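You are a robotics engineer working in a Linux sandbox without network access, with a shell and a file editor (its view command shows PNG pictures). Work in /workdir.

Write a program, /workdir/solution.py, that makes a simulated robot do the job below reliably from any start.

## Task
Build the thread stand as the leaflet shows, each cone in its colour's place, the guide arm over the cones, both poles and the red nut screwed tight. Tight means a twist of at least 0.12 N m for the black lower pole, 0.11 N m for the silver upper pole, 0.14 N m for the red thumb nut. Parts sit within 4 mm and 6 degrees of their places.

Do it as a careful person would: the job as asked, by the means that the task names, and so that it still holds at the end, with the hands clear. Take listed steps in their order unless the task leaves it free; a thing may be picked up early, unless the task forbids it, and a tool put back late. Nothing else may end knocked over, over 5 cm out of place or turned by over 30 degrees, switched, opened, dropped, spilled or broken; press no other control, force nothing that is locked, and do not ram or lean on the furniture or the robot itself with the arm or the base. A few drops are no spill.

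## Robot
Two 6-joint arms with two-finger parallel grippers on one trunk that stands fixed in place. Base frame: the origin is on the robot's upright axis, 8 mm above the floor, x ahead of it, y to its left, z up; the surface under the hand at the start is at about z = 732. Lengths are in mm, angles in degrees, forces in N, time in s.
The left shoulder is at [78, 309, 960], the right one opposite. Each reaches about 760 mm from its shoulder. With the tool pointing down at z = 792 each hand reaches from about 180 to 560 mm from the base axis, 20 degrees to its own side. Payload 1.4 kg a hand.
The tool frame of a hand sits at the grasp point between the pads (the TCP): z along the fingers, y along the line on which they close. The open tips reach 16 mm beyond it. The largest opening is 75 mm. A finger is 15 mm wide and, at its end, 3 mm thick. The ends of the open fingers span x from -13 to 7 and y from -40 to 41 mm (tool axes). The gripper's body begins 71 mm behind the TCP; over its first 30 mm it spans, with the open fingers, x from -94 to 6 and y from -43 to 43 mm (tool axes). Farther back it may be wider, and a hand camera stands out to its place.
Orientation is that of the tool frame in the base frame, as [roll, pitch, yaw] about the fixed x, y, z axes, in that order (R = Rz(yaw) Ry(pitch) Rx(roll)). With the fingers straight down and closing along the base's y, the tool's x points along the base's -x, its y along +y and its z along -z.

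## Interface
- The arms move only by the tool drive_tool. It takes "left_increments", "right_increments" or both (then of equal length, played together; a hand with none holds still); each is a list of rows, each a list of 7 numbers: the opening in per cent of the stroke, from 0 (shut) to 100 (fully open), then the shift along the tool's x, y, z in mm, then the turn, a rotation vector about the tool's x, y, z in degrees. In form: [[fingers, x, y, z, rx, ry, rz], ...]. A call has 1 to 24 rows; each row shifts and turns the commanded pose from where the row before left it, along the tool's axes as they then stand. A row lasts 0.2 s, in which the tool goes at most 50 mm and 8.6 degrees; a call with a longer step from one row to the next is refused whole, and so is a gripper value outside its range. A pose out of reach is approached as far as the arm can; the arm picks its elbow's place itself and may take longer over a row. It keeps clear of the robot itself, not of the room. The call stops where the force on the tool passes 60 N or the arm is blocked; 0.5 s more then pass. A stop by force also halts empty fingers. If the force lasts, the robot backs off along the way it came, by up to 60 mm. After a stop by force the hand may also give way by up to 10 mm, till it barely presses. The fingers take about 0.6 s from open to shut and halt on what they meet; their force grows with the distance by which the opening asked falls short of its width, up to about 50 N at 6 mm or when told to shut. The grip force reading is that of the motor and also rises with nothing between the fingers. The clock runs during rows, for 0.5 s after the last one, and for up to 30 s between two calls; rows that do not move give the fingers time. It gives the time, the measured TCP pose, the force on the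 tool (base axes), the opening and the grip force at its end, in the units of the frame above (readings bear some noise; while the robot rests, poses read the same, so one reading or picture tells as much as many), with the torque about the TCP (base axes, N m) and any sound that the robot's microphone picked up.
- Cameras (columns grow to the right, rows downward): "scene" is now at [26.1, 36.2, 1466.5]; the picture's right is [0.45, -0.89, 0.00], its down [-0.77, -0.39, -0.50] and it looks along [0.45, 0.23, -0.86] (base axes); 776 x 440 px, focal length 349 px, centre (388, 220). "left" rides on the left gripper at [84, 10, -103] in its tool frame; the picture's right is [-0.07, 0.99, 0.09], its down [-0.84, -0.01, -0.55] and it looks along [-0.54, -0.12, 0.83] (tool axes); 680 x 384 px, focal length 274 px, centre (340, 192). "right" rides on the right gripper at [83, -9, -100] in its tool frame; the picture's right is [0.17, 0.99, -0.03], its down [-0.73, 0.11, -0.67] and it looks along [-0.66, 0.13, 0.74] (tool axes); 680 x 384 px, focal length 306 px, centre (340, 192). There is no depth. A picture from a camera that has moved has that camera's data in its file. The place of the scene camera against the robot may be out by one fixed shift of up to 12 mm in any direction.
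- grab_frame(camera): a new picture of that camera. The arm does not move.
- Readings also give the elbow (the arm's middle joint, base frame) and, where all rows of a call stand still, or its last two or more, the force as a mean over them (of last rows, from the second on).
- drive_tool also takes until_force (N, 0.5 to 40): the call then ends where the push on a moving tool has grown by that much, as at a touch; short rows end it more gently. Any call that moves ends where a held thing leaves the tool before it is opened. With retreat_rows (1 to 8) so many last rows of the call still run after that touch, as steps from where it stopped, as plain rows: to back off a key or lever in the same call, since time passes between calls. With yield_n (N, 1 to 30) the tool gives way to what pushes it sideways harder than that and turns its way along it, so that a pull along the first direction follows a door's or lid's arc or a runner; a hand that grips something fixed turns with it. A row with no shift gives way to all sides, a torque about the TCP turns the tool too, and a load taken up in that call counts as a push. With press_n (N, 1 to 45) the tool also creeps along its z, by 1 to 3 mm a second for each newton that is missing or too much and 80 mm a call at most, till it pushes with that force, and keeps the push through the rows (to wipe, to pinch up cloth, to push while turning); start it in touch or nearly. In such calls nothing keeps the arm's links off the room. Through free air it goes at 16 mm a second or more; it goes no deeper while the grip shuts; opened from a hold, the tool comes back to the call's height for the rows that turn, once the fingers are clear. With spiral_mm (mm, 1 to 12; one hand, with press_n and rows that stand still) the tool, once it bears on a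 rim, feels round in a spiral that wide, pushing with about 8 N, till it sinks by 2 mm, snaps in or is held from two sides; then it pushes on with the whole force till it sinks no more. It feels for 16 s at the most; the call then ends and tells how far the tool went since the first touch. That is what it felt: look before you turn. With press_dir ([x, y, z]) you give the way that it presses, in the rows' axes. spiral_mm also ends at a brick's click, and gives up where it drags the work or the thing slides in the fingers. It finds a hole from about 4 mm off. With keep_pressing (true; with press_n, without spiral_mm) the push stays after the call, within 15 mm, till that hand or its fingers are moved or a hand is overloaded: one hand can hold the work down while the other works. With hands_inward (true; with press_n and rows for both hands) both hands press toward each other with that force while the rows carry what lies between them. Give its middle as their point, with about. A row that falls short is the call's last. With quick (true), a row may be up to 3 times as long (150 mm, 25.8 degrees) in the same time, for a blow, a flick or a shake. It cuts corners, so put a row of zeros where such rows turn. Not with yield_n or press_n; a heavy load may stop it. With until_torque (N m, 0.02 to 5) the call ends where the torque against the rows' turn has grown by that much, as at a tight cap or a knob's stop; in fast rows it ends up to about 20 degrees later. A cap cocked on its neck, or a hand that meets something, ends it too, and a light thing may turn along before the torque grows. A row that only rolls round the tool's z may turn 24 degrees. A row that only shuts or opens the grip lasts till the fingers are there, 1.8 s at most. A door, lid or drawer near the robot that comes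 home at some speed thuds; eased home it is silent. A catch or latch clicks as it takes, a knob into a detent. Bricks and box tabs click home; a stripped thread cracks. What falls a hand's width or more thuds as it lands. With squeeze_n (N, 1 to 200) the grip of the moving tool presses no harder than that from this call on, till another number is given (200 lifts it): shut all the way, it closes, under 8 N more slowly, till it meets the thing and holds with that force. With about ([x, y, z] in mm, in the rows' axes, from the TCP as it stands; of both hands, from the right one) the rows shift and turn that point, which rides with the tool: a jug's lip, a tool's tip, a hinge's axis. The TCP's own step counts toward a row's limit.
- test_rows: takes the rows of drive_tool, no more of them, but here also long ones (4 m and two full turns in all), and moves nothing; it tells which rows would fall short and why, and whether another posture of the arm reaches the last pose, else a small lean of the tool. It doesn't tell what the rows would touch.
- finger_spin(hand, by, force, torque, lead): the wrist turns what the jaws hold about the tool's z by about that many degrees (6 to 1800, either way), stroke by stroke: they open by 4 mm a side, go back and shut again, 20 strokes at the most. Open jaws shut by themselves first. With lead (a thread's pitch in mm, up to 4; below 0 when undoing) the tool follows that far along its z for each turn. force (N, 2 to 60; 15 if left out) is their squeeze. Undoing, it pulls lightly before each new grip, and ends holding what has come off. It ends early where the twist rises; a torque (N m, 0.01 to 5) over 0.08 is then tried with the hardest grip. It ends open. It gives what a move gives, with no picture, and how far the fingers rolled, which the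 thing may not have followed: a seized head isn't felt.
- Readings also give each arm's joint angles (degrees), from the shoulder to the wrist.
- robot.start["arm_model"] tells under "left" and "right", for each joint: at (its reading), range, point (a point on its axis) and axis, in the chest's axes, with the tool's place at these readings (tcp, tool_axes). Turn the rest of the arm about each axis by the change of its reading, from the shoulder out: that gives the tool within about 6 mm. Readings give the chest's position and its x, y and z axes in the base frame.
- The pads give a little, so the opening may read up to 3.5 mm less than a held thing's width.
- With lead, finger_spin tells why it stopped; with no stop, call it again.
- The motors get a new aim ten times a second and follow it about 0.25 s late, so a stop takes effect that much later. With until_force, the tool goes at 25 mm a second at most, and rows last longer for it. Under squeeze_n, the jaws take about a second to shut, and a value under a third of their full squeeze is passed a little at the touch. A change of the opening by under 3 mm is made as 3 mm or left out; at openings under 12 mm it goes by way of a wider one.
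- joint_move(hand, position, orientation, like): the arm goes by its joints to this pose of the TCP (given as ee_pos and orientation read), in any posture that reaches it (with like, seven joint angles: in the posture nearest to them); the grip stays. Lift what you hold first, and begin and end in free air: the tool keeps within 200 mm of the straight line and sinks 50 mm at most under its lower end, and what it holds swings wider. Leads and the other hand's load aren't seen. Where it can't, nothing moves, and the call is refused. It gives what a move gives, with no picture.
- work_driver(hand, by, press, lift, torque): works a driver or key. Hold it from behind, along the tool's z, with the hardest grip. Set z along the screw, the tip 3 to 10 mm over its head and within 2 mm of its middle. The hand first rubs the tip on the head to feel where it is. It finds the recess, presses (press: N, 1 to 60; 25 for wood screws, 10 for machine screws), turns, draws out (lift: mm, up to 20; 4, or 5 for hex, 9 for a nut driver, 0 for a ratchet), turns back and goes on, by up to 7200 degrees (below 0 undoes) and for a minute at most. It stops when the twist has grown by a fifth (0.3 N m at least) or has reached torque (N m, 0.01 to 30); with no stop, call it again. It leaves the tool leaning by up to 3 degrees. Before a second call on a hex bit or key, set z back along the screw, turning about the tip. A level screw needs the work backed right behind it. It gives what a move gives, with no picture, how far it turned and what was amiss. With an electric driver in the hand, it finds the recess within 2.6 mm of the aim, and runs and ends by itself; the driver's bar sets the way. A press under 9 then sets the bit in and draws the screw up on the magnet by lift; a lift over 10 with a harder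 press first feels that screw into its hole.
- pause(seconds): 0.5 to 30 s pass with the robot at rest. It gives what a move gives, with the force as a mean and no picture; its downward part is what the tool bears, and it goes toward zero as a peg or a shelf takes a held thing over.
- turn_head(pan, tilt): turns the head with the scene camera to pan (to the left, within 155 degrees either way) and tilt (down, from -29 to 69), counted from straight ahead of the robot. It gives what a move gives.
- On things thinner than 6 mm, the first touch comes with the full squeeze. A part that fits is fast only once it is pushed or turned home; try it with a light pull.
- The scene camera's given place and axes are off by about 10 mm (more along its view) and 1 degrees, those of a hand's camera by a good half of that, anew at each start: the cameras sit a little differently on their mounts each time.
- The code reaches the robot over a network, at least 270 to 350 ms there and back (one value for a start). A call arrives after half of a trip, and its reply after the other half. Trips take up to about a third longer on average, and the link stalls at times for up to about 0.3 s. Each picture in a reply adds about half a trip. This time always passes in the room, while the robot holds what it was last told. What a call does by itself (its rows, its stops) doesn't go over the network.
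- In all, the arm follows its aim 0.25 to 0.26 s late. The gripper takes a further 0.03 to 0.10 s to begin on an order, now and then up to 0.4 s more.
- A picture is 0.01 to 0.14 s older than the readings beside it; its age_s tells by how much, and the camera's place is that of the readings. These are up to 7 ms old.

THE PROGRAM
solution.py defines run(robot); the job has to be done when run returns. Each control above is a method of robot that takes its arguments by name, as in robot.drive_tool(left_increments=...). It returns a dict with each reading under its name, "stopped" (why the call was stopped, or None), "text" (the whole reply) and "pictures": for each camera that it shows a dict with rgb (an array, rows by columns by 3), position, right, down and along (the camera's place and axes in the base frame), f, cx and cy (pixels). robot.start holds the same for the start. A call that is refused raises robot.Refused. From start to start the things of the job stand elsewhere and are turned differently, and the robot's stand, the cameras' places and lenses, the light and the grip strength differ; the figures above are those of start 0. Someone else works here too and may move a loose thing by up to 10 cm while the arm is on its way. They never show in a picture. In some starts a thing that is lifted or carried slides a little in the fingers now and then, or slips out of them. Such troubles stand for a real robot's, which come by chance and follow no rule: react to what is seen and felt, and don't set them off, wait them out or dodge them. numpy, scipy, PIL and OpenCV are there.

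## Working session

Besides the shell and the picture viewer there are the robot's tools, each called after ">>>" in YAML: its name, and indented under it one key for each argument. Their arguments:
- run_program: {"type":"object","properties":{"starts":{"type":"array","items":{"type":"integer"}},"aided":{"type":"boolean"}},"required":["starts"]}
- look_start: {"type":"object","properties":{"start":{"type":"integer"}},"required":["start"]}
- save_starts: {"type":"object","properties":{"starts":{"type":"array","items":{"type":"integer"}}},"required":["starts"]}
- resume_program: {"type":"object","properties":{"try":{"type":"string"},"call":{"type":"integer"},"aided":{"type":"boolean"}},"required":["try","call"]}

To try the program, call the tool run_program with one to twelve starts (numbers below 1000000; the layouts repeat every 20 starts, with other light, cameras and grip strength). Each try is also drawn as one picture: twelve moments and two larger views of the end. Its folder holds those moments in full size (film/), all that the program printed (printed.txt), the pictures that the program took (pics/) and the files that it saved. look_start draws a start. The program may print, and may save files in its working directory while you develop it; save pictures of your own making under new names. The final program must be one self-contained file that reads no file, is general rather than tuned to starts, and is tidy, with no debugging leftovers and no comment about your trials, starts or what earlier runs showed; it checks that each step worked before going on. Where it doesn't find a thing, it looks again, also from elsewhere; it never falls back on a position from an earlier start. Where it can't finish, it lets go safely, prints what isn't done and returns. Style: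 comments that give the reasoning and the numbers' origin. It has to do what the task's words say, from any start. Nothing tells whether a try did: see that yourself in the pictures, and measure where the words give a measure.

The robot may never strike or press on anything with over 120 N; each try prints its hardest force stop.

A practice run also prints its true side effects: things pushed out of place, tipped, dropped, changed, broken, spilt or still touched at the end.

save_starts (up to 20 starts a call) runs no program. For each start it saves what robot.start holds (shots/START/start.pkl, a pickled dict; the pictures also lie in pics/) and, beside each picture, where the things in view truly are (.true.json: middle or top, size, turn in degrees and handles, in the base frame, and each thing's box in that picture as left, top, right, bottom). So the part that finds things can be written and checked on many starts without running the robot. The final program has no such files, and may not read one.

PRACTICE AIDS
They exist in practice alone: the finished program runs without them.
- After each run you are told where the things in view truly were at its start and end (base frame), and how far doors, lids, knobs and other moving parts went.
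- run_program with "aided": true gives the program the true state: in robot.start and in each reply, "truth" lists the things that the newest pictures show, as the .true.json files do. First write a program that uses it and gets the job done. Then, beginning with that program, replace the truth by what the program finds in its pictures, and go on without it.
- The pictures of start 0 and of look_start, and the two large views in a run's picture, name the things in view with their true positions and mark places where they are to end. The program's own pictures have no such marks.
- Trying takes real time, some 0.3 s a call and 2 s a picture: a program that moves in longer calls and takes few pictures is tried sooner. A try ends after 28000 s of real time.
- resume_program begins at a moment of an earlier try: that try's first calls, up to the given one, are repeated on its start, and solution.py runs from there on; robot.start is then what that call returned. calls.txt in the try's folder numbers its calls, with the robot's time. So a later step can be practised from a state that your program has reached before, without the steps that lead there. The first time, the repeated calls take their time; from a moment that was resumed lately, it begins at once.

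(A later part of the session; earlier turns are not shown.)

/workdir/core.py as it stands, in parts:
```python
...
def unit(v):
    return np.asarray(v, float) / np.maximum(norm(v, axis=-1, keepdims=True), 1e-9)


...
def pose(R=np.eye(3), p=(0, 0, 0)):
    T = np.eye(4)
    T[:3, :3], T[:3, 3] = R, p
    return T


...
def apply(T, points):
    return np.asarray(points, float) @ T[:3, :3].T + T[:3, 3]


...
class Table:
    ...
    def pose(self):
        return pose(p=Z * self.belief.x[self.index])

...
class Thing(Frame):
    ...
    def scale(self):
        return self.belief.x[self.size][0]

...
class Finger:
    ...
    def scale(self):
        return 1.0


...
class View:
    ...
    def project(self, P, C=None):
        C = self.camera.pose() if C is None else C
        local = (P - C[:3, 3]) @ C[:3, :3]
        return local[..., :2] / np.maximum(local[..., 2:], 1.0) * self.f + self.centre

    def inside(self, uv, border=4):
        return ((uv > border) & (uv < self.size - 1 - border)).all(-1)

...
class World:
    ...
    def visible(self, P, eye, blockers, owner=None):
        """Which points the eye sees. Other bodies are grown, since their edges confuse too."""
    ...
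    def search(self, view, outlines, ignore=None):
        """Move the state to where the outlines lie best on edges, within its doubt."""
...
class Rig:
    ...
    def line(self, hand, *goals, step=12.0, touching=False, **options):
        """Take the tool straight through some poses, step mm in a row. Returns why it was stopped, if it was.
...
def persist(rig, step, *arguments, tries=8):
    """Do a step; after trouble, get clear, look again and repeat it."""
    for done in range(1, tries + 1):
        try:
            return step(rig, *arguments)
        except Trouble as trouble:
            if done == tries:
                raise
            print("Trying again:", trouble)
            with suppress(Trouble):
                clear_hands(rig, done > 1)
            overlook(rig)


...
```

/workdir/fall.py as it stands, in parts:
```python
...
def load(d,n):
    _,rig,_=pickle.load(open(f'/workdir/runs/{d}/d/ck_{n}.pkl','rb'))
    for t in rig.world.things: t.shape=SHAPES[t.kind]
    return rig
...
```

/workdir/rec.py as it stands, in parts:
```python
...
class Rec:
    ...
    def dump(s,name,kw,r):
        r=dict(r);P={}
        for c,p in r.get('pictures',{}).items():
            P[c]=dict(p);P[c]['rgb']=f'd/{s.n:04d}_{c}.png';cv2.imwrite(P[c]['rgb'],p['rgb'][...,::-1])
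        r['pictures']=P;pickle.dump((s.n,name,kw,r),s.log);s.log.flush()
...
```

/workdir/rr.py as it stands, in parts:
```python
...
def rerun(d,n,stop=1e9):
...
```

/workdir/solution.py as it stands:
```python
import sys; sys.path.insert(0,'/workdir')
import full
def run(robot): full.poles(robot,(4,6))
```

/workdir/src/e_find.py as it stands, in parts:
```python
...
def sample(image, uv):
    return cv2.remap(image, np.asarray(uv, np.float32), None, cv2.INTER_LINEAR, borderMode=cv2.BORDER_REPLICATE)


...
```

>>> run_program:
  starts: [541,543,545,548,551,552]

```text
start 541: the program ran to its end; ended at 834 s after 458 calls; force stops 0; side effects: none; picture: runs/041_start541/film.png
truly, at the start (base frame, mm): steel spindle middle [485.0, -87.0, 792.0], turned -9.0 degrees; black cone dish middle [287.0, 704.0, 741.0], turned -115.0 degrees; white cone centre middle [353.0, 371.0, 747.0], turned 149.0 degrees; teal thread cone middle [276.0, 382.0, 784.0], turned -53.0 degrees; steel spindle middle [505.0, -130.0, 792.0], turned 1.0 degrees; black cone dish middle [494.0, 706.0, 741.0], turned 12.0 degrees; white cone centre middle [666.0, 202.0, 747.0], turned -164.0 degrees; cream thread cone middle [464.0, 428.0, 784.0], turned 108.0 degrees; steel spindle middle [524.0, -173.0, 792.0], turned 74.0 degrees; black cone dish middle [469.0, 583.0, 741.0], turned -77.0 degrees; white cone centre middle [268.0, 522.0, 747.0], turned 1.0 degrees; orange thread cone middle [324.0, 460.0, 784.0], turned 92.0 degrees; green guide arm middle [329.0, 194.0, 742.0], turned 90.0 degrees; pink thread eyelet middle [591.0, 38.0, 739.0], turned -14.0 degrees; pink thread eyelet middle [369.0, 13.0, 739.0], turned -57.0 degrees; pink thread eyelet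 middle [316.0, -72.0, 739.0], turned -15.0 degrees
truly, at the end (base frame, mm): steel spindle middle [485.0, -87.0, 792.0], turned -9.0 degrees; black cone dish middle [287.0, 704.0, 741.0], turned -115.0 degrees; white cone centre middle [353.0, 371.0, 747.0], turned 149.0 degrees; teal thread cone middle [276.0, 382.0, 784.0], turned -53.0 degrees; steel spindle middle [505.0, -130.0, 792.0], turned 1.0 degrees; black cone dish middle [494.0, 706.0, 741.0], turned 12.0 degrees; white cone centre middle [666.0, 202.0, 747.0], turned -164.0 degrees; cream thread cone middle [464.0, 428.0, 784.0], turned 108.0 degrees; steel spindle middle [524.0, -173.0, 792.0], turned 74.0 degrees; black cone dish middle [469.0, 583.0, 741.0], turned -77.0 degrees; white cone centre middle [268.0, 522.0, 747.0], turned 1.0 degrees; orange thread cone middle [324.0, 460.0, 784.0], turned 92.0 degrees; green guide arm middle [329.0, 194.0, 742.0], turned 90.0 degrees; pink thread eyelet middle [316.0, -72.0, 739.0], turned -15.0 degrees; black lower pole middle [595.0, 168.0, 825.0], turned 120.0 degrees; silver upper pole middle [595.0, 168.0, 946.0], turned 86.0 degrees

start 543: the program ran to its end; ended at 1030 s after 500 calls; force stops 0; side effects: none; picture: runs/041_start543/film.png
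truly, at the start (base frame, mm): steel spindle middle [514.0, -127.0, 807.0], turned -1.0 degrees; black cone dish middle [262.0, 609.0, 756.0], turned 55.0 degrees; white cone centre middle [393.0, 525.0, 762.0], turned -81.0 degrees; teal thread cone middle [321.0, 345.0, 799.0], turned 104.0 degrees; steel spindle middle [493.0, -170.0, 807.0], turned 146.0 degrees; black cone dish middle [377.0, 673.0, 756.0], turned -75.0 degrees; white cone centre middle [457.0, 595.0, 762.0], turned -127.0 degrees; cream thread cone middle [317.0, 442.0, 799.0], turned -126.0 degrees; steel spindle middle [471.0, -212.0, 807.0], turned -95.0 degrees; black cone dish middle [547.0, 384.0, 756.0], turned -16.0 degrees; white cone centre middle [428.0, 411.0, 762.0], turned 104.0 degrees; orange thread cone middle [595.0, 536.0, 799.0], turned 153.0 degrees; green guide arm middle [338.0, 164.0, 757.0], turned 99.0 degrees; pink thread eyelet middle [451.0, 40.0, 754.0], turned 27.0 degrees; pink thread eyelet middle [488.0, -14.0, 754.0], turned -170.0 degrees; pink thread eyelet middle [396.0, 7.0, 754.0], turned 136.0 degrees
truly, at the end (base frame, mm): steel spindle middle [514.0, -127.0, 807.0], turned 0.0 degrees; black cone dish middle [262.0, 609.0, 756.0], turned 55.0 degrees; white cone centre middle [393.0, 525.0, 762.0], turned -81.0 degrees; teal thread cone middle [321.0, 345.0, 799.0], turned 104.0 degrees; steel spindle middle [493.0, -169.0, 807.0], turned 144.0 degrees; black cone dish middle [377.0, 673.0, 756.0], turned -75.0 degrees; white cone centre middle [457.0, 595.0, 762.0], turned -127.0 degrees; cream thread cone middle [317.0, 442.0, 799.0], turned -126.0 degrees; steel spindle middle [471.0, -212.0, 807.0], turned -95.0 degrees; black cone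 dish middle [547.0, 384.0, 756.0], turned -16.0 degrees; white cone centre middle [428.0, 411.0, 762.0], turned 104.0 degrees; orange thread cone middle [595.0, 536.0, 799.0], turned 153.0 degrees; green guide arm middle [338.0, 164.0, 757.0], turned 99.0 degrees; pink thread eyelet middle [451.0, 40.0, 754.0], turned 27.0 degrees; pink thread eyelet middle [488.0, -14.0, 754.0], turned -170.0 degrees; pink thread eyelet middle [396.0, 7.0, 754.0], turned 136.0 degrees
failed 7 Trouble('no hand can bring the upper pole to its seat')

start 545: the program ran to its end; ended at 700 s after 367 calls; force stops 0; side effects: none; picture: runs/041_start545/film.png
truly, at the start (base frame, mm): steel spindle middle [416.0, -225.0, 792.0], turned 64.0 degrees; black cone dish middle [374.0, 553.0, 740.0], turned 104.0 degrees; white cone centre middle [356.0, 151.0, 746.0], turned 78.0 degrees; cream thread cone middle [323.0, 381.0, 785.0], turned -160.0 degrees; steel spindle middle [411.0, -273.0, 792.0], turned 61.0 degrees; black cone dish middle [488.0, 509.0, 740.0], turned 167.0 degrees; white cone centre middle [635.0, 126.0, 746.0], turned -72.0 degrees; orange thread cone middle [527.0, 282.0, 785.0], turned 123.0 degrees; steel spindle middle [405.0, -320.0, 792.0], turned 51.0 degrees; black cone dish middle [641.0, 478.0, 740.0], turned -98.0 degrees; white cone centre middle [556.0, 348.0, 746.0], turned -150.0 degrees; teal thread cone middle [464.0, 348.0, 785.0], turned 148.0 degrees; green guide arm middle [357.0, -47.0, 741.0], turned -94.0 degrees; pink thread eyelet middle [264.0, -130.0, 739.0], turned 150.0 degrees; pink thread eyelet middle [620.0, -199.0, 739.0], turned -26.0 degrees; black lower pole middle [497.0, -263.0, 819.0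], turned -175.0 degrees
truly, at the end (base frame, mm): steel spindle middle [416.0, -225.0, 792.0], turned 64.0 degrees; black cone dish middle [374.0, 553.0, 740.0], turned 104.0 degrees; white cone centre middle [356.0, 151.0, 746.0], turned 78.0 degrees; cream thread cone middle [323.0, 381.0, 785.0], turned -160.0 degrees; steel spindle middle [411.0, -273.0, 792.0], turned 61.0 degrees; black cone dish middle [488.0, 509.0, 740.0], turned 167.0 degrees; white cone centre middle [635.0, 126.0, 746.0], turned -72.0 degrees; orange thread cone middle [527.0, 282.0, 785.0], turned 123.0 degrees; steel spindle middle [405.0, -320.0, 792.0], turned 51.0 degrees; black cone dish middle [641.0, 478.0, 740.0], turned -98.0 degrees; white cone centre middle [556.0, 348.0, 746.0], turned -150.0 degrees; teal thread cone middle [464.0, 348.0, 785.0], turned 148.0 degrees; green guide arm middle [357.0, -47.0, 741.0], turned -94.0 degrees; pink thread eyelet middle [264.0, -130.0, 739.0], turned 150.0 degrees; black lower pole middle [573.0, -8.0, 827.0], turned 45.0 degrees; silver upper pole middle [573.0, -8.0, 950.0], turned 84.0 degrees

start 548: the program ran to its end; ended at 650 s after 341 calls; force stops 0; side effects: none; picture: runs/041_start548/film.png
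truly, at the start (base frame, mm): steel spindle middle [491.0, -155.0, 801.0], turned -53.0 degrees; black cone dish middle [387.0, 592.0, 749.0], turned 113.0 degrees; white cone centre middle [451.0, 470.0, 755.0], turned -3.0 degrees; teal thread cone middle [568.0, 455.0, 793.0], turned 136.0 degrees; steel spindle middle [477.0, -201.0, 801.0], turned -176.0 degrees; black cone dish middle [508.0, 601.0, 749.0], turned -82.0 degrees; white cone centre middle [652.0, 270.0, 755.0], turned -61.0 degrees; cream thread cone middle [342.0, 306.0, 793.0], turned 162.0 degrees; steel spindle middle [463.0, -246.0, 801.0], turned 22.0 degrees; black cone dish middle [636.0, 595.0, 749.0], turned -60.0 degrees; white cone centre middle [637.0, 59.0, 755.0], turned 62.0 degrees; orange thread cone middle [662.0, 384.0, 793.0], turned 20.0 degrees; green guide arm middle [362.0, 162.0, 750.0], turned -95.0 degrees; pink thread eyelet middle [327.0, -244.0, 748.0], turned 72.0 degrees; pink thread eyelet middle [364.0, 119.0, 748.0], turned 176.0 degrees; black lower pole middle [546.0, -221.0, 827.0], turned 59.0 degrees
truly, at the end (base frame, mm): steel spindle middle [491.0, -155.0, 801.0], turned -53.0 degrees; black cone dish middle [387.0, 592.0, 749.0], turned 113.0 degrees; white cone centre middle [451.0, 470.0, 755.0], turned -3.0 degrees; teal thread cone middle [568.0, 455.0, 793.0], turned 136.0 degrees; steel spindle middle [477.0, -201.0, 801.0], turned -176.0 degrees; black cone dish middle [508.0, 601.0, 749.0], turned -82.0 degrees; white cone centre middle [652.0, 270.0, 755.0], turned -61.0 degrees; cream thread cone middle [342.0, 306.0, 793.0], turned 162.0 degrees; steel spindle middle [463.0, -246.0, 801.0], turned 22.0 degrees; black cone dish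 middle [636.0, 595.0, 749.0], turned -60.0 degrees; white cone centre middle [637.0, 59.0, 755.0], turned 62.0 degrees; orange thread cone middle [662.0, 384.0, 793.0], turned 20.0 degrees; green guide arm middle [362.0, 162.0, 750.0], turned -95.0 degrees; pink thread eyelet middle [327.0, -244.0, 748.0], turned 72.0 degrees; pink thread eyelet middle [364.0, 119.0, 748.0], turned 176.0 degrees; pink thread eyelet middle [766.0, -86.0, 748.0], turned 66.0 degrees

start 551: the program ran to its end; ended at 640 s after 321 calls; force stops 0; side effects: none; picture: runs/041_start551/film.png
truly, at the start (base frame, mm): steel spindle middle [326.0, -199.0, 804.0], turned 152.0 degrees; black cone dish middle [227.0, 566.0, 753.0], turned 25.0 degrees; white cone centre middle [279.0, 111.0, 759.0], turned 117.0 degrees; teal thread cone middle [274.0, 391.0, 796.0], turned 11.0 degrees; steel spindle middle [330.0, -246.0, 804.0], turned -99.0 degrees; black cone dish middle [335.0, 510.0, 753.0], turned -88.0 degrees; white cone centre middle [260.0, 232.0, 759.0], turned 179.0 degrees; cream thread cone middle [289.0, 315.0, 796.0], turned -4.0 degrees; steel spindle middle [335.0, -293.0, 804.0], turned -82.0 degrees; black cone dish middle [521.0, 360.0, 753.0], turned -81.0 degrees; white cone centre middle [534.0, 530.0, 759.0], turned -80.0 degrees; orange thread cone middle [359.0, 347.0, 796.0], turned 69.0 degrees; green guide arm middle [290.0, -33.0, 754.0], turned -80.0 degrees; pink thread eyelet middle [439.0, -240.0, 751.0], turned -117.0 degrees; pink thread eyelet middle [236.0, 9.0, 756.0], turned -161.0 degrees; pink thread eyelet middle [567.0, -61.0, 751.0], turned 44.0 degrees
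truly, at the end (base frame, mm): steel spindle middle [326.0, -199.0, 804.0], turned 152.0 degrees; black cone dish middle [227.0, 566.0, 753.0], turned 25.0 degrees; white cone centre middle [278.0, 108.0, 759.0], turned 117.0 degrees; teal thread cone middle [274.0, 391.0, 796.0], turned 11.0 degrees; steel spindle middle [330.0, -246.0, 804.0], turned -99.0 degrees; black cone dish middle [335.0, 510.0, 753.0], turned -88.0 degrees; white cone centre middle [260.0, 232.0, 759.0], turned 179.0 degrees; cream thread cone middle [289.0, 315.0, 796.0], turned -4.0 degrees; steel spindle middle [335.0, -293.0, 804.0], turned -82.0 degrees; black cone dish middle [521.0, 360.0, 753.0], turned -81.0 degrees; white cone centre middle [534.0, 530.0, 759.0], turned -80.0 degrees; orange thread cone middle [359.0, 347.0, 796.0], turned 69.0 degrees; green guide arm middle [290.0, -33.0, 754.0], turned -80.0 degrees; pink thread eyelet middle [236.0, 9.0, 756.0], turned -161.0 degrees; pink thread eyelet middle [570.0, -52.0, 751.0], turned -20.0 degrees; black lower pole middle [537.0, 95.0, 837.0], turned 123.0 degrees

start 552: the program ran to its end; ended at 1805 s after 842 calls; force stops 0; side effects: none; picture: runs/041_start552/film.png
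truly, at the start (base frame, mm): steel spindle middle [459.0, -92.0, 807.0], turned -145.0 degrees; black cone dish middle [391.0, 454.0, 755.0], turned 149.0 degrees; white cone centre middle [456.0, 615.0, 760.0], turned -30.0 degrees; teal thread cone middle [540.0, 317.0, 800.0], turned 13.0 degrees; steel spindle middle [454.0, -141.0, 807.0], turned -30.0 degrees; black cone dish middle [655.0, 648.0, 755.0], turned -13.0 degrees; white cone centre middle [387.0, 661.0, 760.0], turned -112.0 degrees; cream thread cone middle [365.0, 280.0, 800.0], turned -88.0 degrees; steel spindle middle [450.0, -190.0, 807.0], turned 160.0 degrees; black cone dish middle [634.0, 461.0, 755.0], turned -88.0 degrees; white cone centre middle [636.0, 352.0, 760.0], turned 169.0 degrees; orange thread cone middle [513.0, 498.0, 800.0], turned 30.0 degrees; green guide arm middle [362.0, 143.0, 756.0], turned -81.0 degrees; pink thread eyelet middle [599.0, 49.0, 753.0], turned 89.0 degrees; pink thread eyelet middle [462.0, -295.0, 753.0], turned -40.0 degrees; pink thread eyelet middle [306.0, -233.0, 753.0], turned -104.0 degrees
truly, at the end (base frame, mm): steel spindle middle [459.0, -92.0, 807.0], turned -145.0 degrees; black cone dish middle [391.0, 454.0, 755.0], turned 149.0 degrees; white cone centre middle [456.0, 615.0, 760.0], turned -30.0 degrees; teal thread cone middle [540.0, 317.0, 800.0], turned 13.0 degrees; steel spindle middle [454.0, -141.0, 807.0], turned -30.0 degrees; black cone dish middle [655.0, 648.0, 755.0], turned -13.0 degrees; white cone centre middle [387.0, 661.0, 760.0], turned -112.0 degrees; cream thread cone middle [365.0, 280.0, 800.0], turned -88.0 degrees; steel spindle middle [450.0, -190.0, 807.0], turned 160.0 degrees; black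 cone dish middle [634.0, 461.0, 755.0], turned -88.0 degrees; white cone centre middle [636.0, 352.0, 760.0], turned 169.0 degrees; orange thread cone middle [513.0, 498.0, 800.0], turned 30.0 degrees; green guide arm middle [362.0, 143.0, 756.0], turned -81.0 degrees; pink thread eyelet middle [290.0, -44.0, 753.0], turned 46.0 degrees; pink thread eyelet middle [462.0, -295.0, 753.0], turned -40.0 degrees; pink thread eyelet middle [306.0, -233.0, 753.0], turned -104.0 degrees
failed 7 Trouble('no loose upper pole can be found')
```

```bash
cd /workdir; for s in 541 543 545 548 551 552; do echo "=== $s"; sed -n '/DROP/,$p' runs/041_start$s/d/out.txt | grep "DROP\|stud\|!! \|== done\|examined\|twin" | grep -v "was stopped: None\|0.00 \[" | sed 's/array//; s/Trying again//; s/  */ /g' | cut -c1-100 | head -n 24; done
```

```text
=== 541
85 DROP lower pole [708.8 53.51 230.93]
97 examined lower pole 0.98 [552.44 34.47 798.34] (([589.04, 34.58, 742.59]), 90) False
97 stud [(1.09, -6), (1.58, 17)]
128 examined lower pole 0.97 [385.8 340.46 742.67] (([373.98, 338.98, 742.72]), 90) False
128 stud [(0.62, 8), (1.29, 17)]
209 !! : the lower pole has turned in the fingers
232 !! : the lower pole slipped out of the fingers
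242 examined lower pole 0.97 [354.69 28.38 742.72] (([362.82, 37.02, 742.75]), 90) False
242 stud [(3.12, 3), (1.59, 14)]
276 == done 4 fit_part lower pole t=505 real 569 cpu 89
386 == done 5 screw lower pole t=705 real 758 cpu 93
404 DROP upper pole [614.11 91.55 153.19]
415 examined upper pole 0.93 [615.54 72.34 797.54] (([615.62, 72.25, 798.67]), 0) False
454 == done 6 fit_part upper pole t=821 real 862 cpu 106
458 == done end t=834 real 871 cpu 106
=== 543
87 DROP lower pole [617.91 180.65 76.13]
98 examined lower pole 0.98 [665.07 165.01 773.51] (([660.36, 102.04, 773.55]), 90) False
98 stud [(2.01, 9), (1.24, 11)]
126 examined lower pole 0.99 [304.74 6.72 755.02] (([297.11, 15.83, 755.08]), 90) False
126 stud [(1.58, -5), (3.54, 17)]
158 == done 4 fit_part lower pole t=323 real 337 cpu 66
257 == done 5 screw lower pole t=515 real 512 cpu 69
274 DROP upper pole [ 556.05 -174.52 164.57]
285 examined upper pole 0.86 [ 633.38 -266.56 754.25] (([ 635.65, -259.13, 754.32]), 90) False
285 stud [(2.03, 2), (1.37, 31)]
285 !! : no hand can bring the upper pole to its seat
302 examined upper pole 0.84 [ 620.97 -248.84 754.27] (([ 636.44, -258.27, 754.34]), 90) False
302 stud [(2.16, 1), (1.34, 32)]
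302 !! : no hand can bring the upper pole to its seat
383 examined upper pole 0.81 [ 626.16 -258.93 756.89] (([ 636.17, -257.76, 754.4 ]), 90) False
383 stud [(2.08, 2), (1.27, 32)]
383 !! : no hand can bring the upper pole to its seat
435 examined upper pole 0.59 [592.81 361.04 810.47] (([662.58, 396.13, 754.41]), 90) False
435 stud [(0.04, -2), (2.19, -31)]
435 !! : no hand can bring the upper pole to its seat
445 examined upper pole 0.85 [ 623.48 -247.44 754.33] (([ 636.65, -258.06, 754.41]), 90) False
445 stud [(2.08, 1), (1.33, 32)]
445 !! : no hand can bring the upper pole to its seat
456 examined upper pole 0.85 [ 623.18 -247.06 754.33] (([ 636.77, -257.81, 754.42]), 90) False
=== 545
100 DROP lower pole [ 546.23 -211.2 62.75]
111 examined lower pole 0.98 [ 601.09 -264.52 742.51] (([ 600.47, -264.54, 742.52]), 90) False
111 stud [(1.97, 7), (0.25, 11)]
145 examined lower pole 1.00 [386.48 65.43 742.48] (([377.65, 71.72, 742.53]), 90) False
145 stud [(-0.06, -6), (2.17, 18)]
178 == done 4 fit_part lower pole t=358 real 380 cpu 84
299 == done 5 screw lower pole t=573 real 587 cpu 88
315 DROP upper pole [ 601.24 -112.94 155.64]
326 examined upper pole 0.94 [ 600.36 -136.66 798.11] (([ 600.38, -136.73, 797.92]), 0) False
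363 == done 6 fit_part upper pole t=686 real 699 cpu 107
367 == done end t=699 real 706 cpu 107
=== 548
87 DROP lower pole [588.98 -15.6 73.22]
99 examined lower pole 0.92 [587.69 -48.36 806.7 ] (([587.39, -48.51, 807.07]), 0) False
138 == done 4 fit_part lower pole t=273 real 254 cpu 41
232 == done 5 screw lower pole t=442 real 405 cpu 45
254 DROP upper pole [ 582.42 -173.34 89.93]
265 examined upper pole 0.94 [545.82 -82.58 749.46] (([550.85, -72.7 , 749.54]), 90) False
265 stud [(1.36, 5), (0.33, 26)]
299 examined upper pole 0.60 [328.86 -44.33 749.42] (([331.21, -48.53, 749.68]), 90) False
299 stud [(0.71, 6), (0.46, 12)]
337 == done 6 fit_part upper pole t=637 real 629 cpu 126
341 == done end t=650 real 637 cpu 126
=== 551
93 DROP lower pole [468.63 -96.05 59.36]
106 examined lower pole 0.96 [476.44 -89.49 752.46] (([483.9 , -80.71, 752.45]), 90) False
106 stud [(1.97, 7), (0.04, 11)]
132 examined lower pole 0.98 [352.46 16.59 752.47] (([351.82, 17.38, 752.39]), 90) False
132 stud [(2.42, 5), (0.91, 14)]
162 == done 4 fit_part lower pole t=335 real 354 cpu 92
253 == done 5 screw lower pole t=504 real 506 cpu 95
272 DROP upper pole [561.12 -52.35 152.76]
283 examined upper pole 0.96 [559.77 -66.38 807.53] (([559.83, -66.48, 808.6 ]), 0) False
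318 == done 6 fit_part upper pole t=628 real 629 cpu 116
321 == done end t=639 real 636 cpu 116
=== 552
114 DROP lower pole [585.11 -57.47 92.38]
126 examined lower pole 0.98 [600.47 3.99 752.19] (([602.87, 13.68, 752.21]), 90) False
126 stud [(2.74, 4), (1.92, 16)]
158 examined lower pole 0.96 [290.5 20.32 752.19] (([291.53, 19.23, 752.02]), 90) False
158 stud [(2.55, 5), (0.61, 15)]
164 !! : the hand met something beside the lower pole
174 !! : the hand met something beside the lower pole
185 !! : the hand met something beside the lower pole
196 !! : the hand met something beside the lower pole
242 == done 4 fit_part lower pole t=514 real 527 cpu 127
341 == done 5 screw lower pole t=691 real 685 cpu 130
358 DROP upper pole [561.11 58.3 164.84]
369 examined upper pole 0.77 [530.24 68.35 770.16] (([531.5 , 67.55, 770.48]), 90) False
369 stud [(2.12, -1), (1.2, 22)]
369 !! : no hand can bring the upper pole to its seat
459 examined upper pole 0.83 [578.88 58.37 751.16] (([532.04, 66.92, 770.63]), 90) False
459 stud [(2.05, -5), (1.65, 32)]
459 !! : no hand can bring the upper pole to its seat
494 examined upper pole 0.71 [472.02 90.86 831.03] (([531.57, 67.9 , 770.61]), 90) False
494 stud [(2.81, -6), (1.49, 32)]
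494 !! : no hand can bring the upper pole to its seat
518 examined upper pole 0.30 [352.64 141.88 813.51] (([333.72, 141.56, 812.1 ]), 0) False
591 examined upper pole 0.88 [545.08 24.16 751.09] (([532.72, 67.29, 770.58]), 90) False
591 stud [(2.0, -1), (1.39, 32)]
```

```bash
cd /workdir; cat > p2.py <<'EOF'
import sys,re; from rr import *
out=[]
_fs=core.find_stud
def fs(world,shots,pole,T):
    R=_fs(world,shots,pole,T);scale=pole.scale();row=[]
    for view,bl in shots:
        eye=view.camera.pose()[:3,3];P=apply(R,np.outer(np.arange(-60,190,0.5),Z)*scale)
        side=np.cross(R[:3,2],unit(P[250]-eye));G=P[None]+np.arange(-18,18.1,0.5)[:,None,None]*unit(side)*scale
        row.append((sample(view.rgb,view.project(G)),norm(side)**2*(view.inside(view.project(P))&world.visible(P,eye,bl))))
    out.append((f'{d[-3:]} {full.S["rig"].robot.n} {"flipped" if R[:3,2]@T[:3,2]<0 else ""}',pole.kind,row));return R
core.find_stud=fs
core.fit_row=lambda rig,seats:[]
J=[((541,3,243),(543,3,127),(552,3,159)),((545,3,146),(551,3,133),(548,5,300),(543,5,286),(552,5,370))][int(sys.argv[1])]
for s,k,stop in J:
    d=f'041_start{s}';n=int(re.search(r'(\d+) == done %d'%k,open(f'/workdir/runs/{d}/d/out.txt').read())[1]);rerun(d,n,stop)
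pickle.dump(out,open(f'/tmp/st{sys.argv[1]}.pkl','wb'))
EOF
(python3 p2.py 0 & python3 p2.py 1; wait) 2>&1 | tail -n 9
cat > p3.py <<'EOF'
import pickle,cv2,numpy as np
out=pickle.load(open('/tmp/st0.pkl','rb'))+pickle.load(open('/tmp/st1.pkl','rb'));R=[]
for name,kind,row in out:
    T=[]
    for im,w in row:
        im=np.ascontiguousarray(im[...,::-1].astype(np.uint8));cv2.putText(im,name,(2,12),0,0.45,(0,0,255),1);im[-3:,w==0]=(255,0,0)
        for z in (0,119,130) if 'lower' in kind else (0,99,128): cv2.line(im,(int((z+60)*2),0),(int((z+60)*2),6),(0,255,0),2)
        T.append(np.pad(im,((2,2),(2,2),(0,0))))
    R.append(np.hstack(T+[0*T[0]]*(3-len(T))))
cv2.imwrite('/workdir/m.png',np.vstack(R))
EOF
python3 p3.py
```

```text
done end
done end
done end
done end
done end
done end
done end
done end
```

View /workdir/m.png

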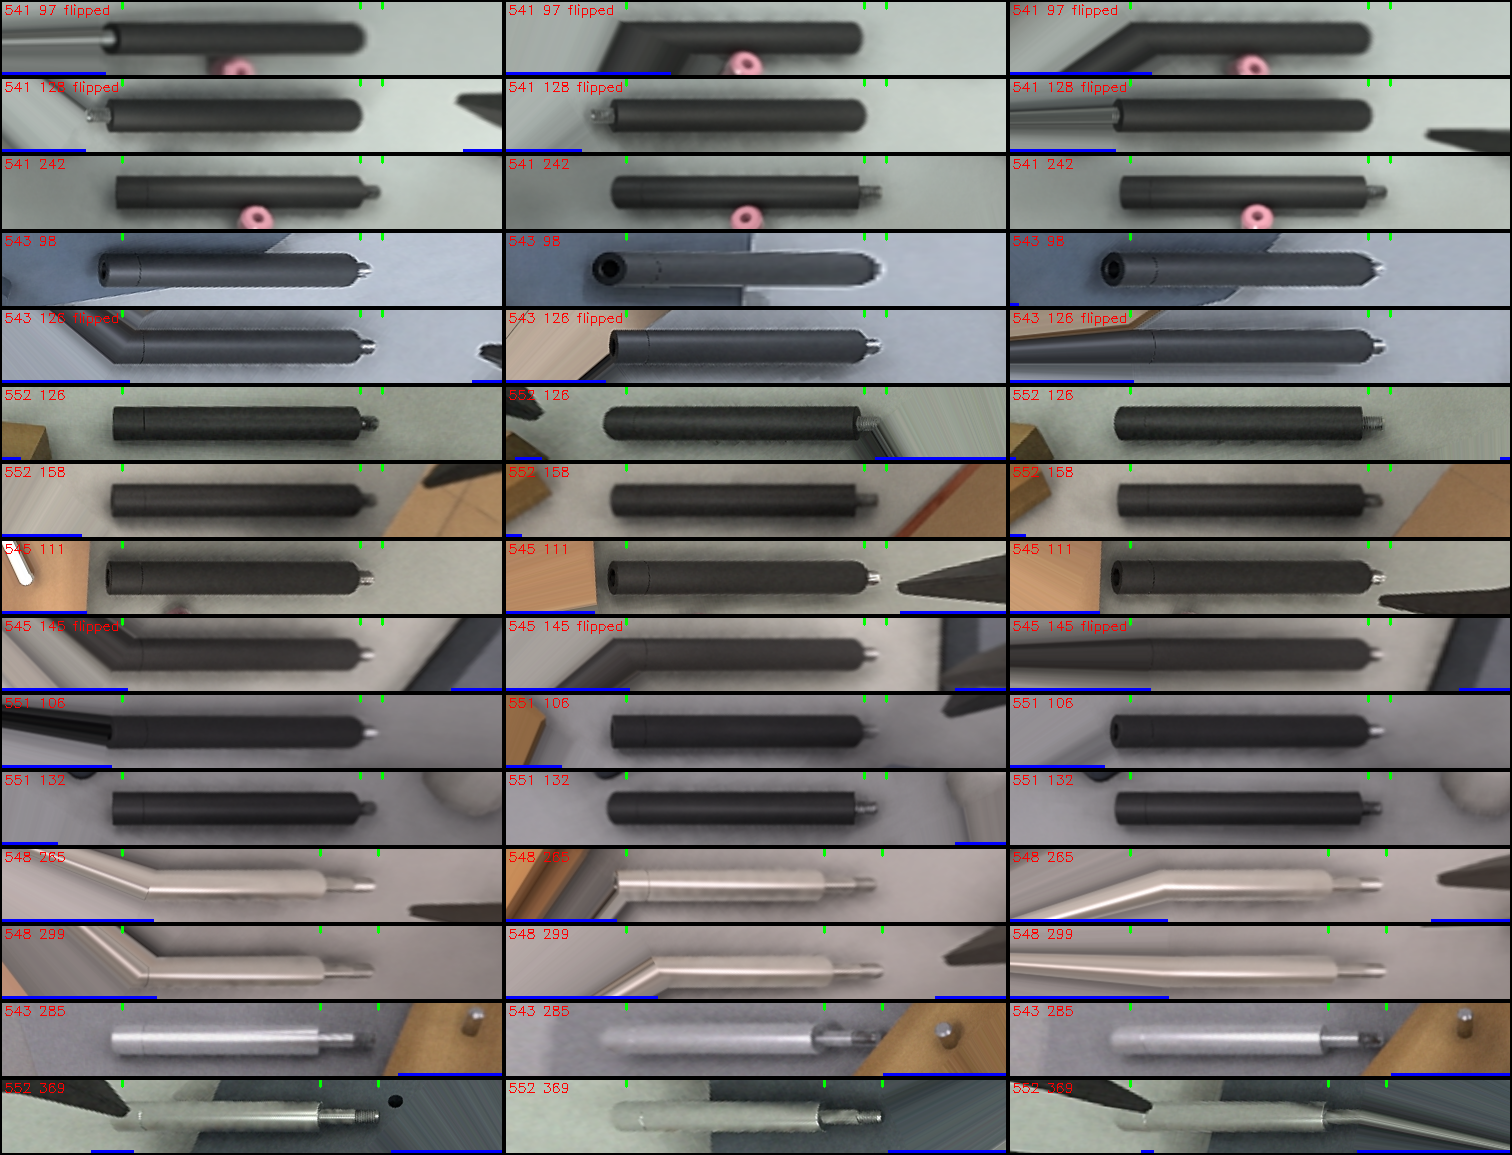

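```bash
cd /workdir && ls && cp old38/solution.py solution.py && wc -l src/*.py && diff -r src_bak11 src | head -400
```

```text
__pycache__
ba.pkl
ba.py
ba2.py
build.sh
bz.py
chk.py
chk0.png
chk1.png
ckl.py
core.py
dl.py
dr.py
drop.py
dv.py
eng.py
err.py
err2.py
ex.py
f.sh
fall.py
ff.py
fs.py
full.py
fy.py
gy.py
hd.py
inhand.py
ins.sh
jumps.py
kfit.py
ld.py
lf.py
lg.py
lib0.py
m.png
mock.py
mont.py
nutlog.py
o1.txt
o2.txt
old16
old17
old19
old27
old28
old35
old38
p.py
p2.py
p3.py
pics
poses.pkl
rec.py
rod.py
rp.py
rr.py
runs
rx.py
shots
sm.py
snap
snapt.py
solution.py
src
src_bak1
src_bak10
src_bak11
src_bak2
src_bak3
src_bak4
src_bak5
src_bak6
src_bak7
src_bak8
src_bak9
st.py
start0
stirx.py
stiry.py
sub.py
sv.py
svall.py
t1.py
t2.py
t3.py
t4.py
t5.py
tb.py
tr.py
tt.py
v
x.sh
yaws.py
   172 src/a_geom.py
   167 src/b_shapes.py
   339 src/c_kin.py
   327 src/d_world.py
   687 src/e_find.py
   225 src/f_motion.py
   187 src/g_look.py
   237 src/h_plan.py
   431 src/i_skills.py
   276 src/j_main.py
  3048 total
diff -r src_bak11/e_find.py src/e_find.py
210a211,218
> def loose_parts(world):
>     return [t for t in world.things if t.parent is world.table and t.kind not in ("foot", "rack", "leaflet")]
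> 
> 
> def touches(thing, carrier):
>     return carrier.shape.distance(apply(inv(carrier.pose()), thing.point(thing.shape.cloud))).min() < 2
> 
> 
391a400,428
> def find_stud(world, shots, pole, T):
>     """A lying pole's sides fit either way round. But its shaft looks the same all along, whereas its stud
>     is rough and thin. Returns the pose on the axis of T that some (view, blockers) bear out best."""
>     shaft, stud = pole.shape.solids
>     marks, wide, scale = np.arange(-35, stud.z1 + 36), np.arange(-13, 14), pole.scale()
>     P, like_stud, like_shaft = apply(T, np.outer(marks * scale, Z)), 0.0, 0.0
> 
>     def excess(edges, radius):
>         """How much more of some edges there is within a radius of the axis than just outside it."""
>         return edges[np.abs(wide) <= radius].mean(0) - edges[np.abs(np.abs(wide) - radius - 3.5) < 2].mean(0)
> 
>     for view, blockers in shots:
>         eye = view.camera.pose()[:3, 3]
>         side = np.cross(T[:3, 2], unit(P.mean(0) - eye))
>         strip = sample(view.rgb, view.project(P + np.outer(wide * scale, unit(side))[:, None])).mean(2)
>         across, along = np.minimum(np.abs(np.gradient(np.log(strip + 10))), 0.05)      # 5 % a mm is a clear edge
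>         weight = norm(side) ** 2 * (view.inside(view.project(P)) & world.visible(P, eye, blockers))
>         like_stud += weight * (excess(across, 4) + excess(along, 4))
>         like_shaft += weight * (excess(across, 8) - 2 * excess(along, 4))
> 
>     def merit(way):
>         z = apply(inv(way), P)[:, 2] / scale
>         return like_shaft[(z > 0) & (z < shaft.z1 - 2)].mean() + like_stud[(z > shaft.z1 - 1) & (z < stud.z1)].mean()
> 
>     ways = (T, T @ pose(turn(X * 180), Z * stud.z1 * scale))
>     debug(" stud", [max((round(float(merit(way @ pose(p=Z * slide))) * 20, 2), slide) for slide in range(-32, 33)) for way in ways])
>     return max((way @ pose(p=Z * slide) for way in ways for slide in range(-32, 33)), key=merit)
> 
> 
558,559c595,597
<     """Look all over a picture for the foot or the rack; what stands on it goes along."""
<     family = [t for t in world.things if t.root() is carrier]
---
>     """Look all over a picture for the foot or the rack. If it shows better elsewhere, what is on it goes along."""
>     load = [t for t in loose_parts(world) if touches(t, carrier) and t.pose()[2, 3] > world.table_z() + 15]
>     family = [t for t in world.things if t.root() is carrier] + load
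560a599
>     before = world.belief.x.copy(), world.belief.P.copy()
563c602
<         carrier.put(world.table, twin.relative(), lying(2, 1))
---
>         motion = twin.relative() @ inv(carrier.relative())
564a604,608
>         world.belief.x, world.belief.P = before
>         debug("  twin %.2f>%.2f" % (carrier.support, twin.support), "%.1f mm %.1f deg" % apart(motion @ carrier.relative(), carrier.relative()))
>         for thing in family if twin.support > carrier.support + 0.08 else ():
>             if thing.parent is world.table:
>                 thing.put(world.table, motion @ thing.relative(), lying(2, thing is carrier))
631a676,679
>         elif thing.kind == "rack" and thing in found:
>             # One that has slid along its own edges still matches half of them.
>             if thing.support < 0.8 and view.camera.parent is world.head:
>                 relocate(world, view, thing)
diff -r src_bak11/g_look.py src/g_look.py
89a90,91
>         if "pole" in thing.kind and on_its_side(T):
>             T = find_stud(world, shots, thing, T)
92,95d93
< 
< 
< def loose_parts(world):
<     return [t for t in world.things if t.parent is world.table and t.kind not in ("foot", "rack", "leaflet")]
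diff -r src_bak11/h_plan.py src/h_plan.py
20c20,21
<     "spindle": Grip([(60, 11), (85, 11), (25, 11)], 7.4, HARD, lift=55), "dish": Grip([(9, 0)], 20.2, 40),
---
>     # A spindle stands 38 mm deep in the rack, and has to clear it even if it slides down by 3 cm in the fingers.
>     "spindle": Grip([(60, 11), (85, 11), (25, 11)], 7.4, HARD, lift=75), "dish": Grip([(9, 0)], 20.2, 40),
129c130,131
<                     extra = 4 * grip.places.index(place) + abs(pitch - BEST_PITCH) / 4 * upright + 8 * max(0, tries - 1)
---
>                     extra = 4 * grip.places.index(place) + abs(pitch - BEST_PITCH) / 4 * upright
>                     extra += 8 * max(0, tries - 1) ** 2
diff -r src_bak11/i_skills.py src/i_skills.py
5a6,11
> def lose(world, thing):
>     """Note that a part has fallen; the search for it begins on the table below."""
>     thing.put(world.table, pose(p=level(thing.pose()[:3, 3])), np.zeros(6))
>     world.miss(thing)
> 
> 
10,11c16
<         thing.put(rig.world.table, pose(p=level(thing.pose()[:3, 3])), np.zeros(6))
<         rig.world.miss(thing)
---
>         lose(rig.world, thing)
22a28,31
>     def check_place():
>         if thing not in world.things or np.any(np.greater(apart(planned, tool()), (20, 90))):
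>             raise Trouble("the %s is no longer where it was" % thing.kind)
> 
29,30c38
<         if thing not in world.things or apart(planned, tool())[0] > 20:
<             raise Trouble("the %s is no longer where it was" % thing.kind)
---
>         check_place()
46,47c54
<     if thing not in world.things:
<         raise Trouble("the %s is no longer where it was" % thing.kind)
---
>     check_place()
316c323,326
<     """Turn a part that sits on its thread until it is down and tight, or only until it is short mm from that."""
---
>     """Turn a part that sits on its thread until it is down and tight, or only until it is short mm from that.
>     One that has fallen off before its first turn is forgotten."""
>     if thing not in rig.world.things:
>         return
357a368,369
>             if len(friction) == 1 and thing.twist is None:
>                 lose(rig.world, thing)
diff -r src_bak11/j_main.py src/j_main.py
63,66d62
< def touches(thing, carrier):
<     return carrier.shape.distance(apply(inv(carrier.pose()), thing.point(thing.shape.cloud))).min() < 2
< 
< 
209a206,215
> def fit_and_screw(rig, seat, short=-np.inf):
>     """Bring a threaded part to its seat and screw it down, to short mm from tight. Returns it."""
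>     for _ in range(3):
>         thing = persist(rig, fit_part, seat)
>         persist(rig, screw, thing, seat, short, tries=3)
>         if thing in rig.world.things:
>             return thing
>     raise Trouble("the %s keeps falling off its stud" % seat.kind)
> 
> 
235,237c241
<     seat = Seat("lower pole", foot, (*FOOT_STUD, STUD_TOP), *THREADS["lower pole"])
<     lower = persist(rig, fit_part, seat)
<     persist(rig, screw, lower, seat, tries=3)
---
>     lower = fit_and_screw(rig, Seat("lower pole", foot, (*FOOT_STUD, STUD_TOP), *THREADS["lower pole"]))
244,246c248
<     seat = Seat("upper pole", lower, Z * LOWER_TOP, *THREADS["upper pole"])
<     upper = persist(rig, fit_part, seat)
<     persist(rig, screw, upper, seat, tries=3)
---
>     upper = fit_and_screw(rig, Seat("upper pole", lower, Z * LOWER_TOP, *THREADS["upper pole"]))
251,252c253
<     nut = persist(rig, fit_part, seat)
<     persist(rig, screw, nut, seat, 1.5, tries=3)
---
>     nut = fit_and_screw(rig, seat, 1.5)
```

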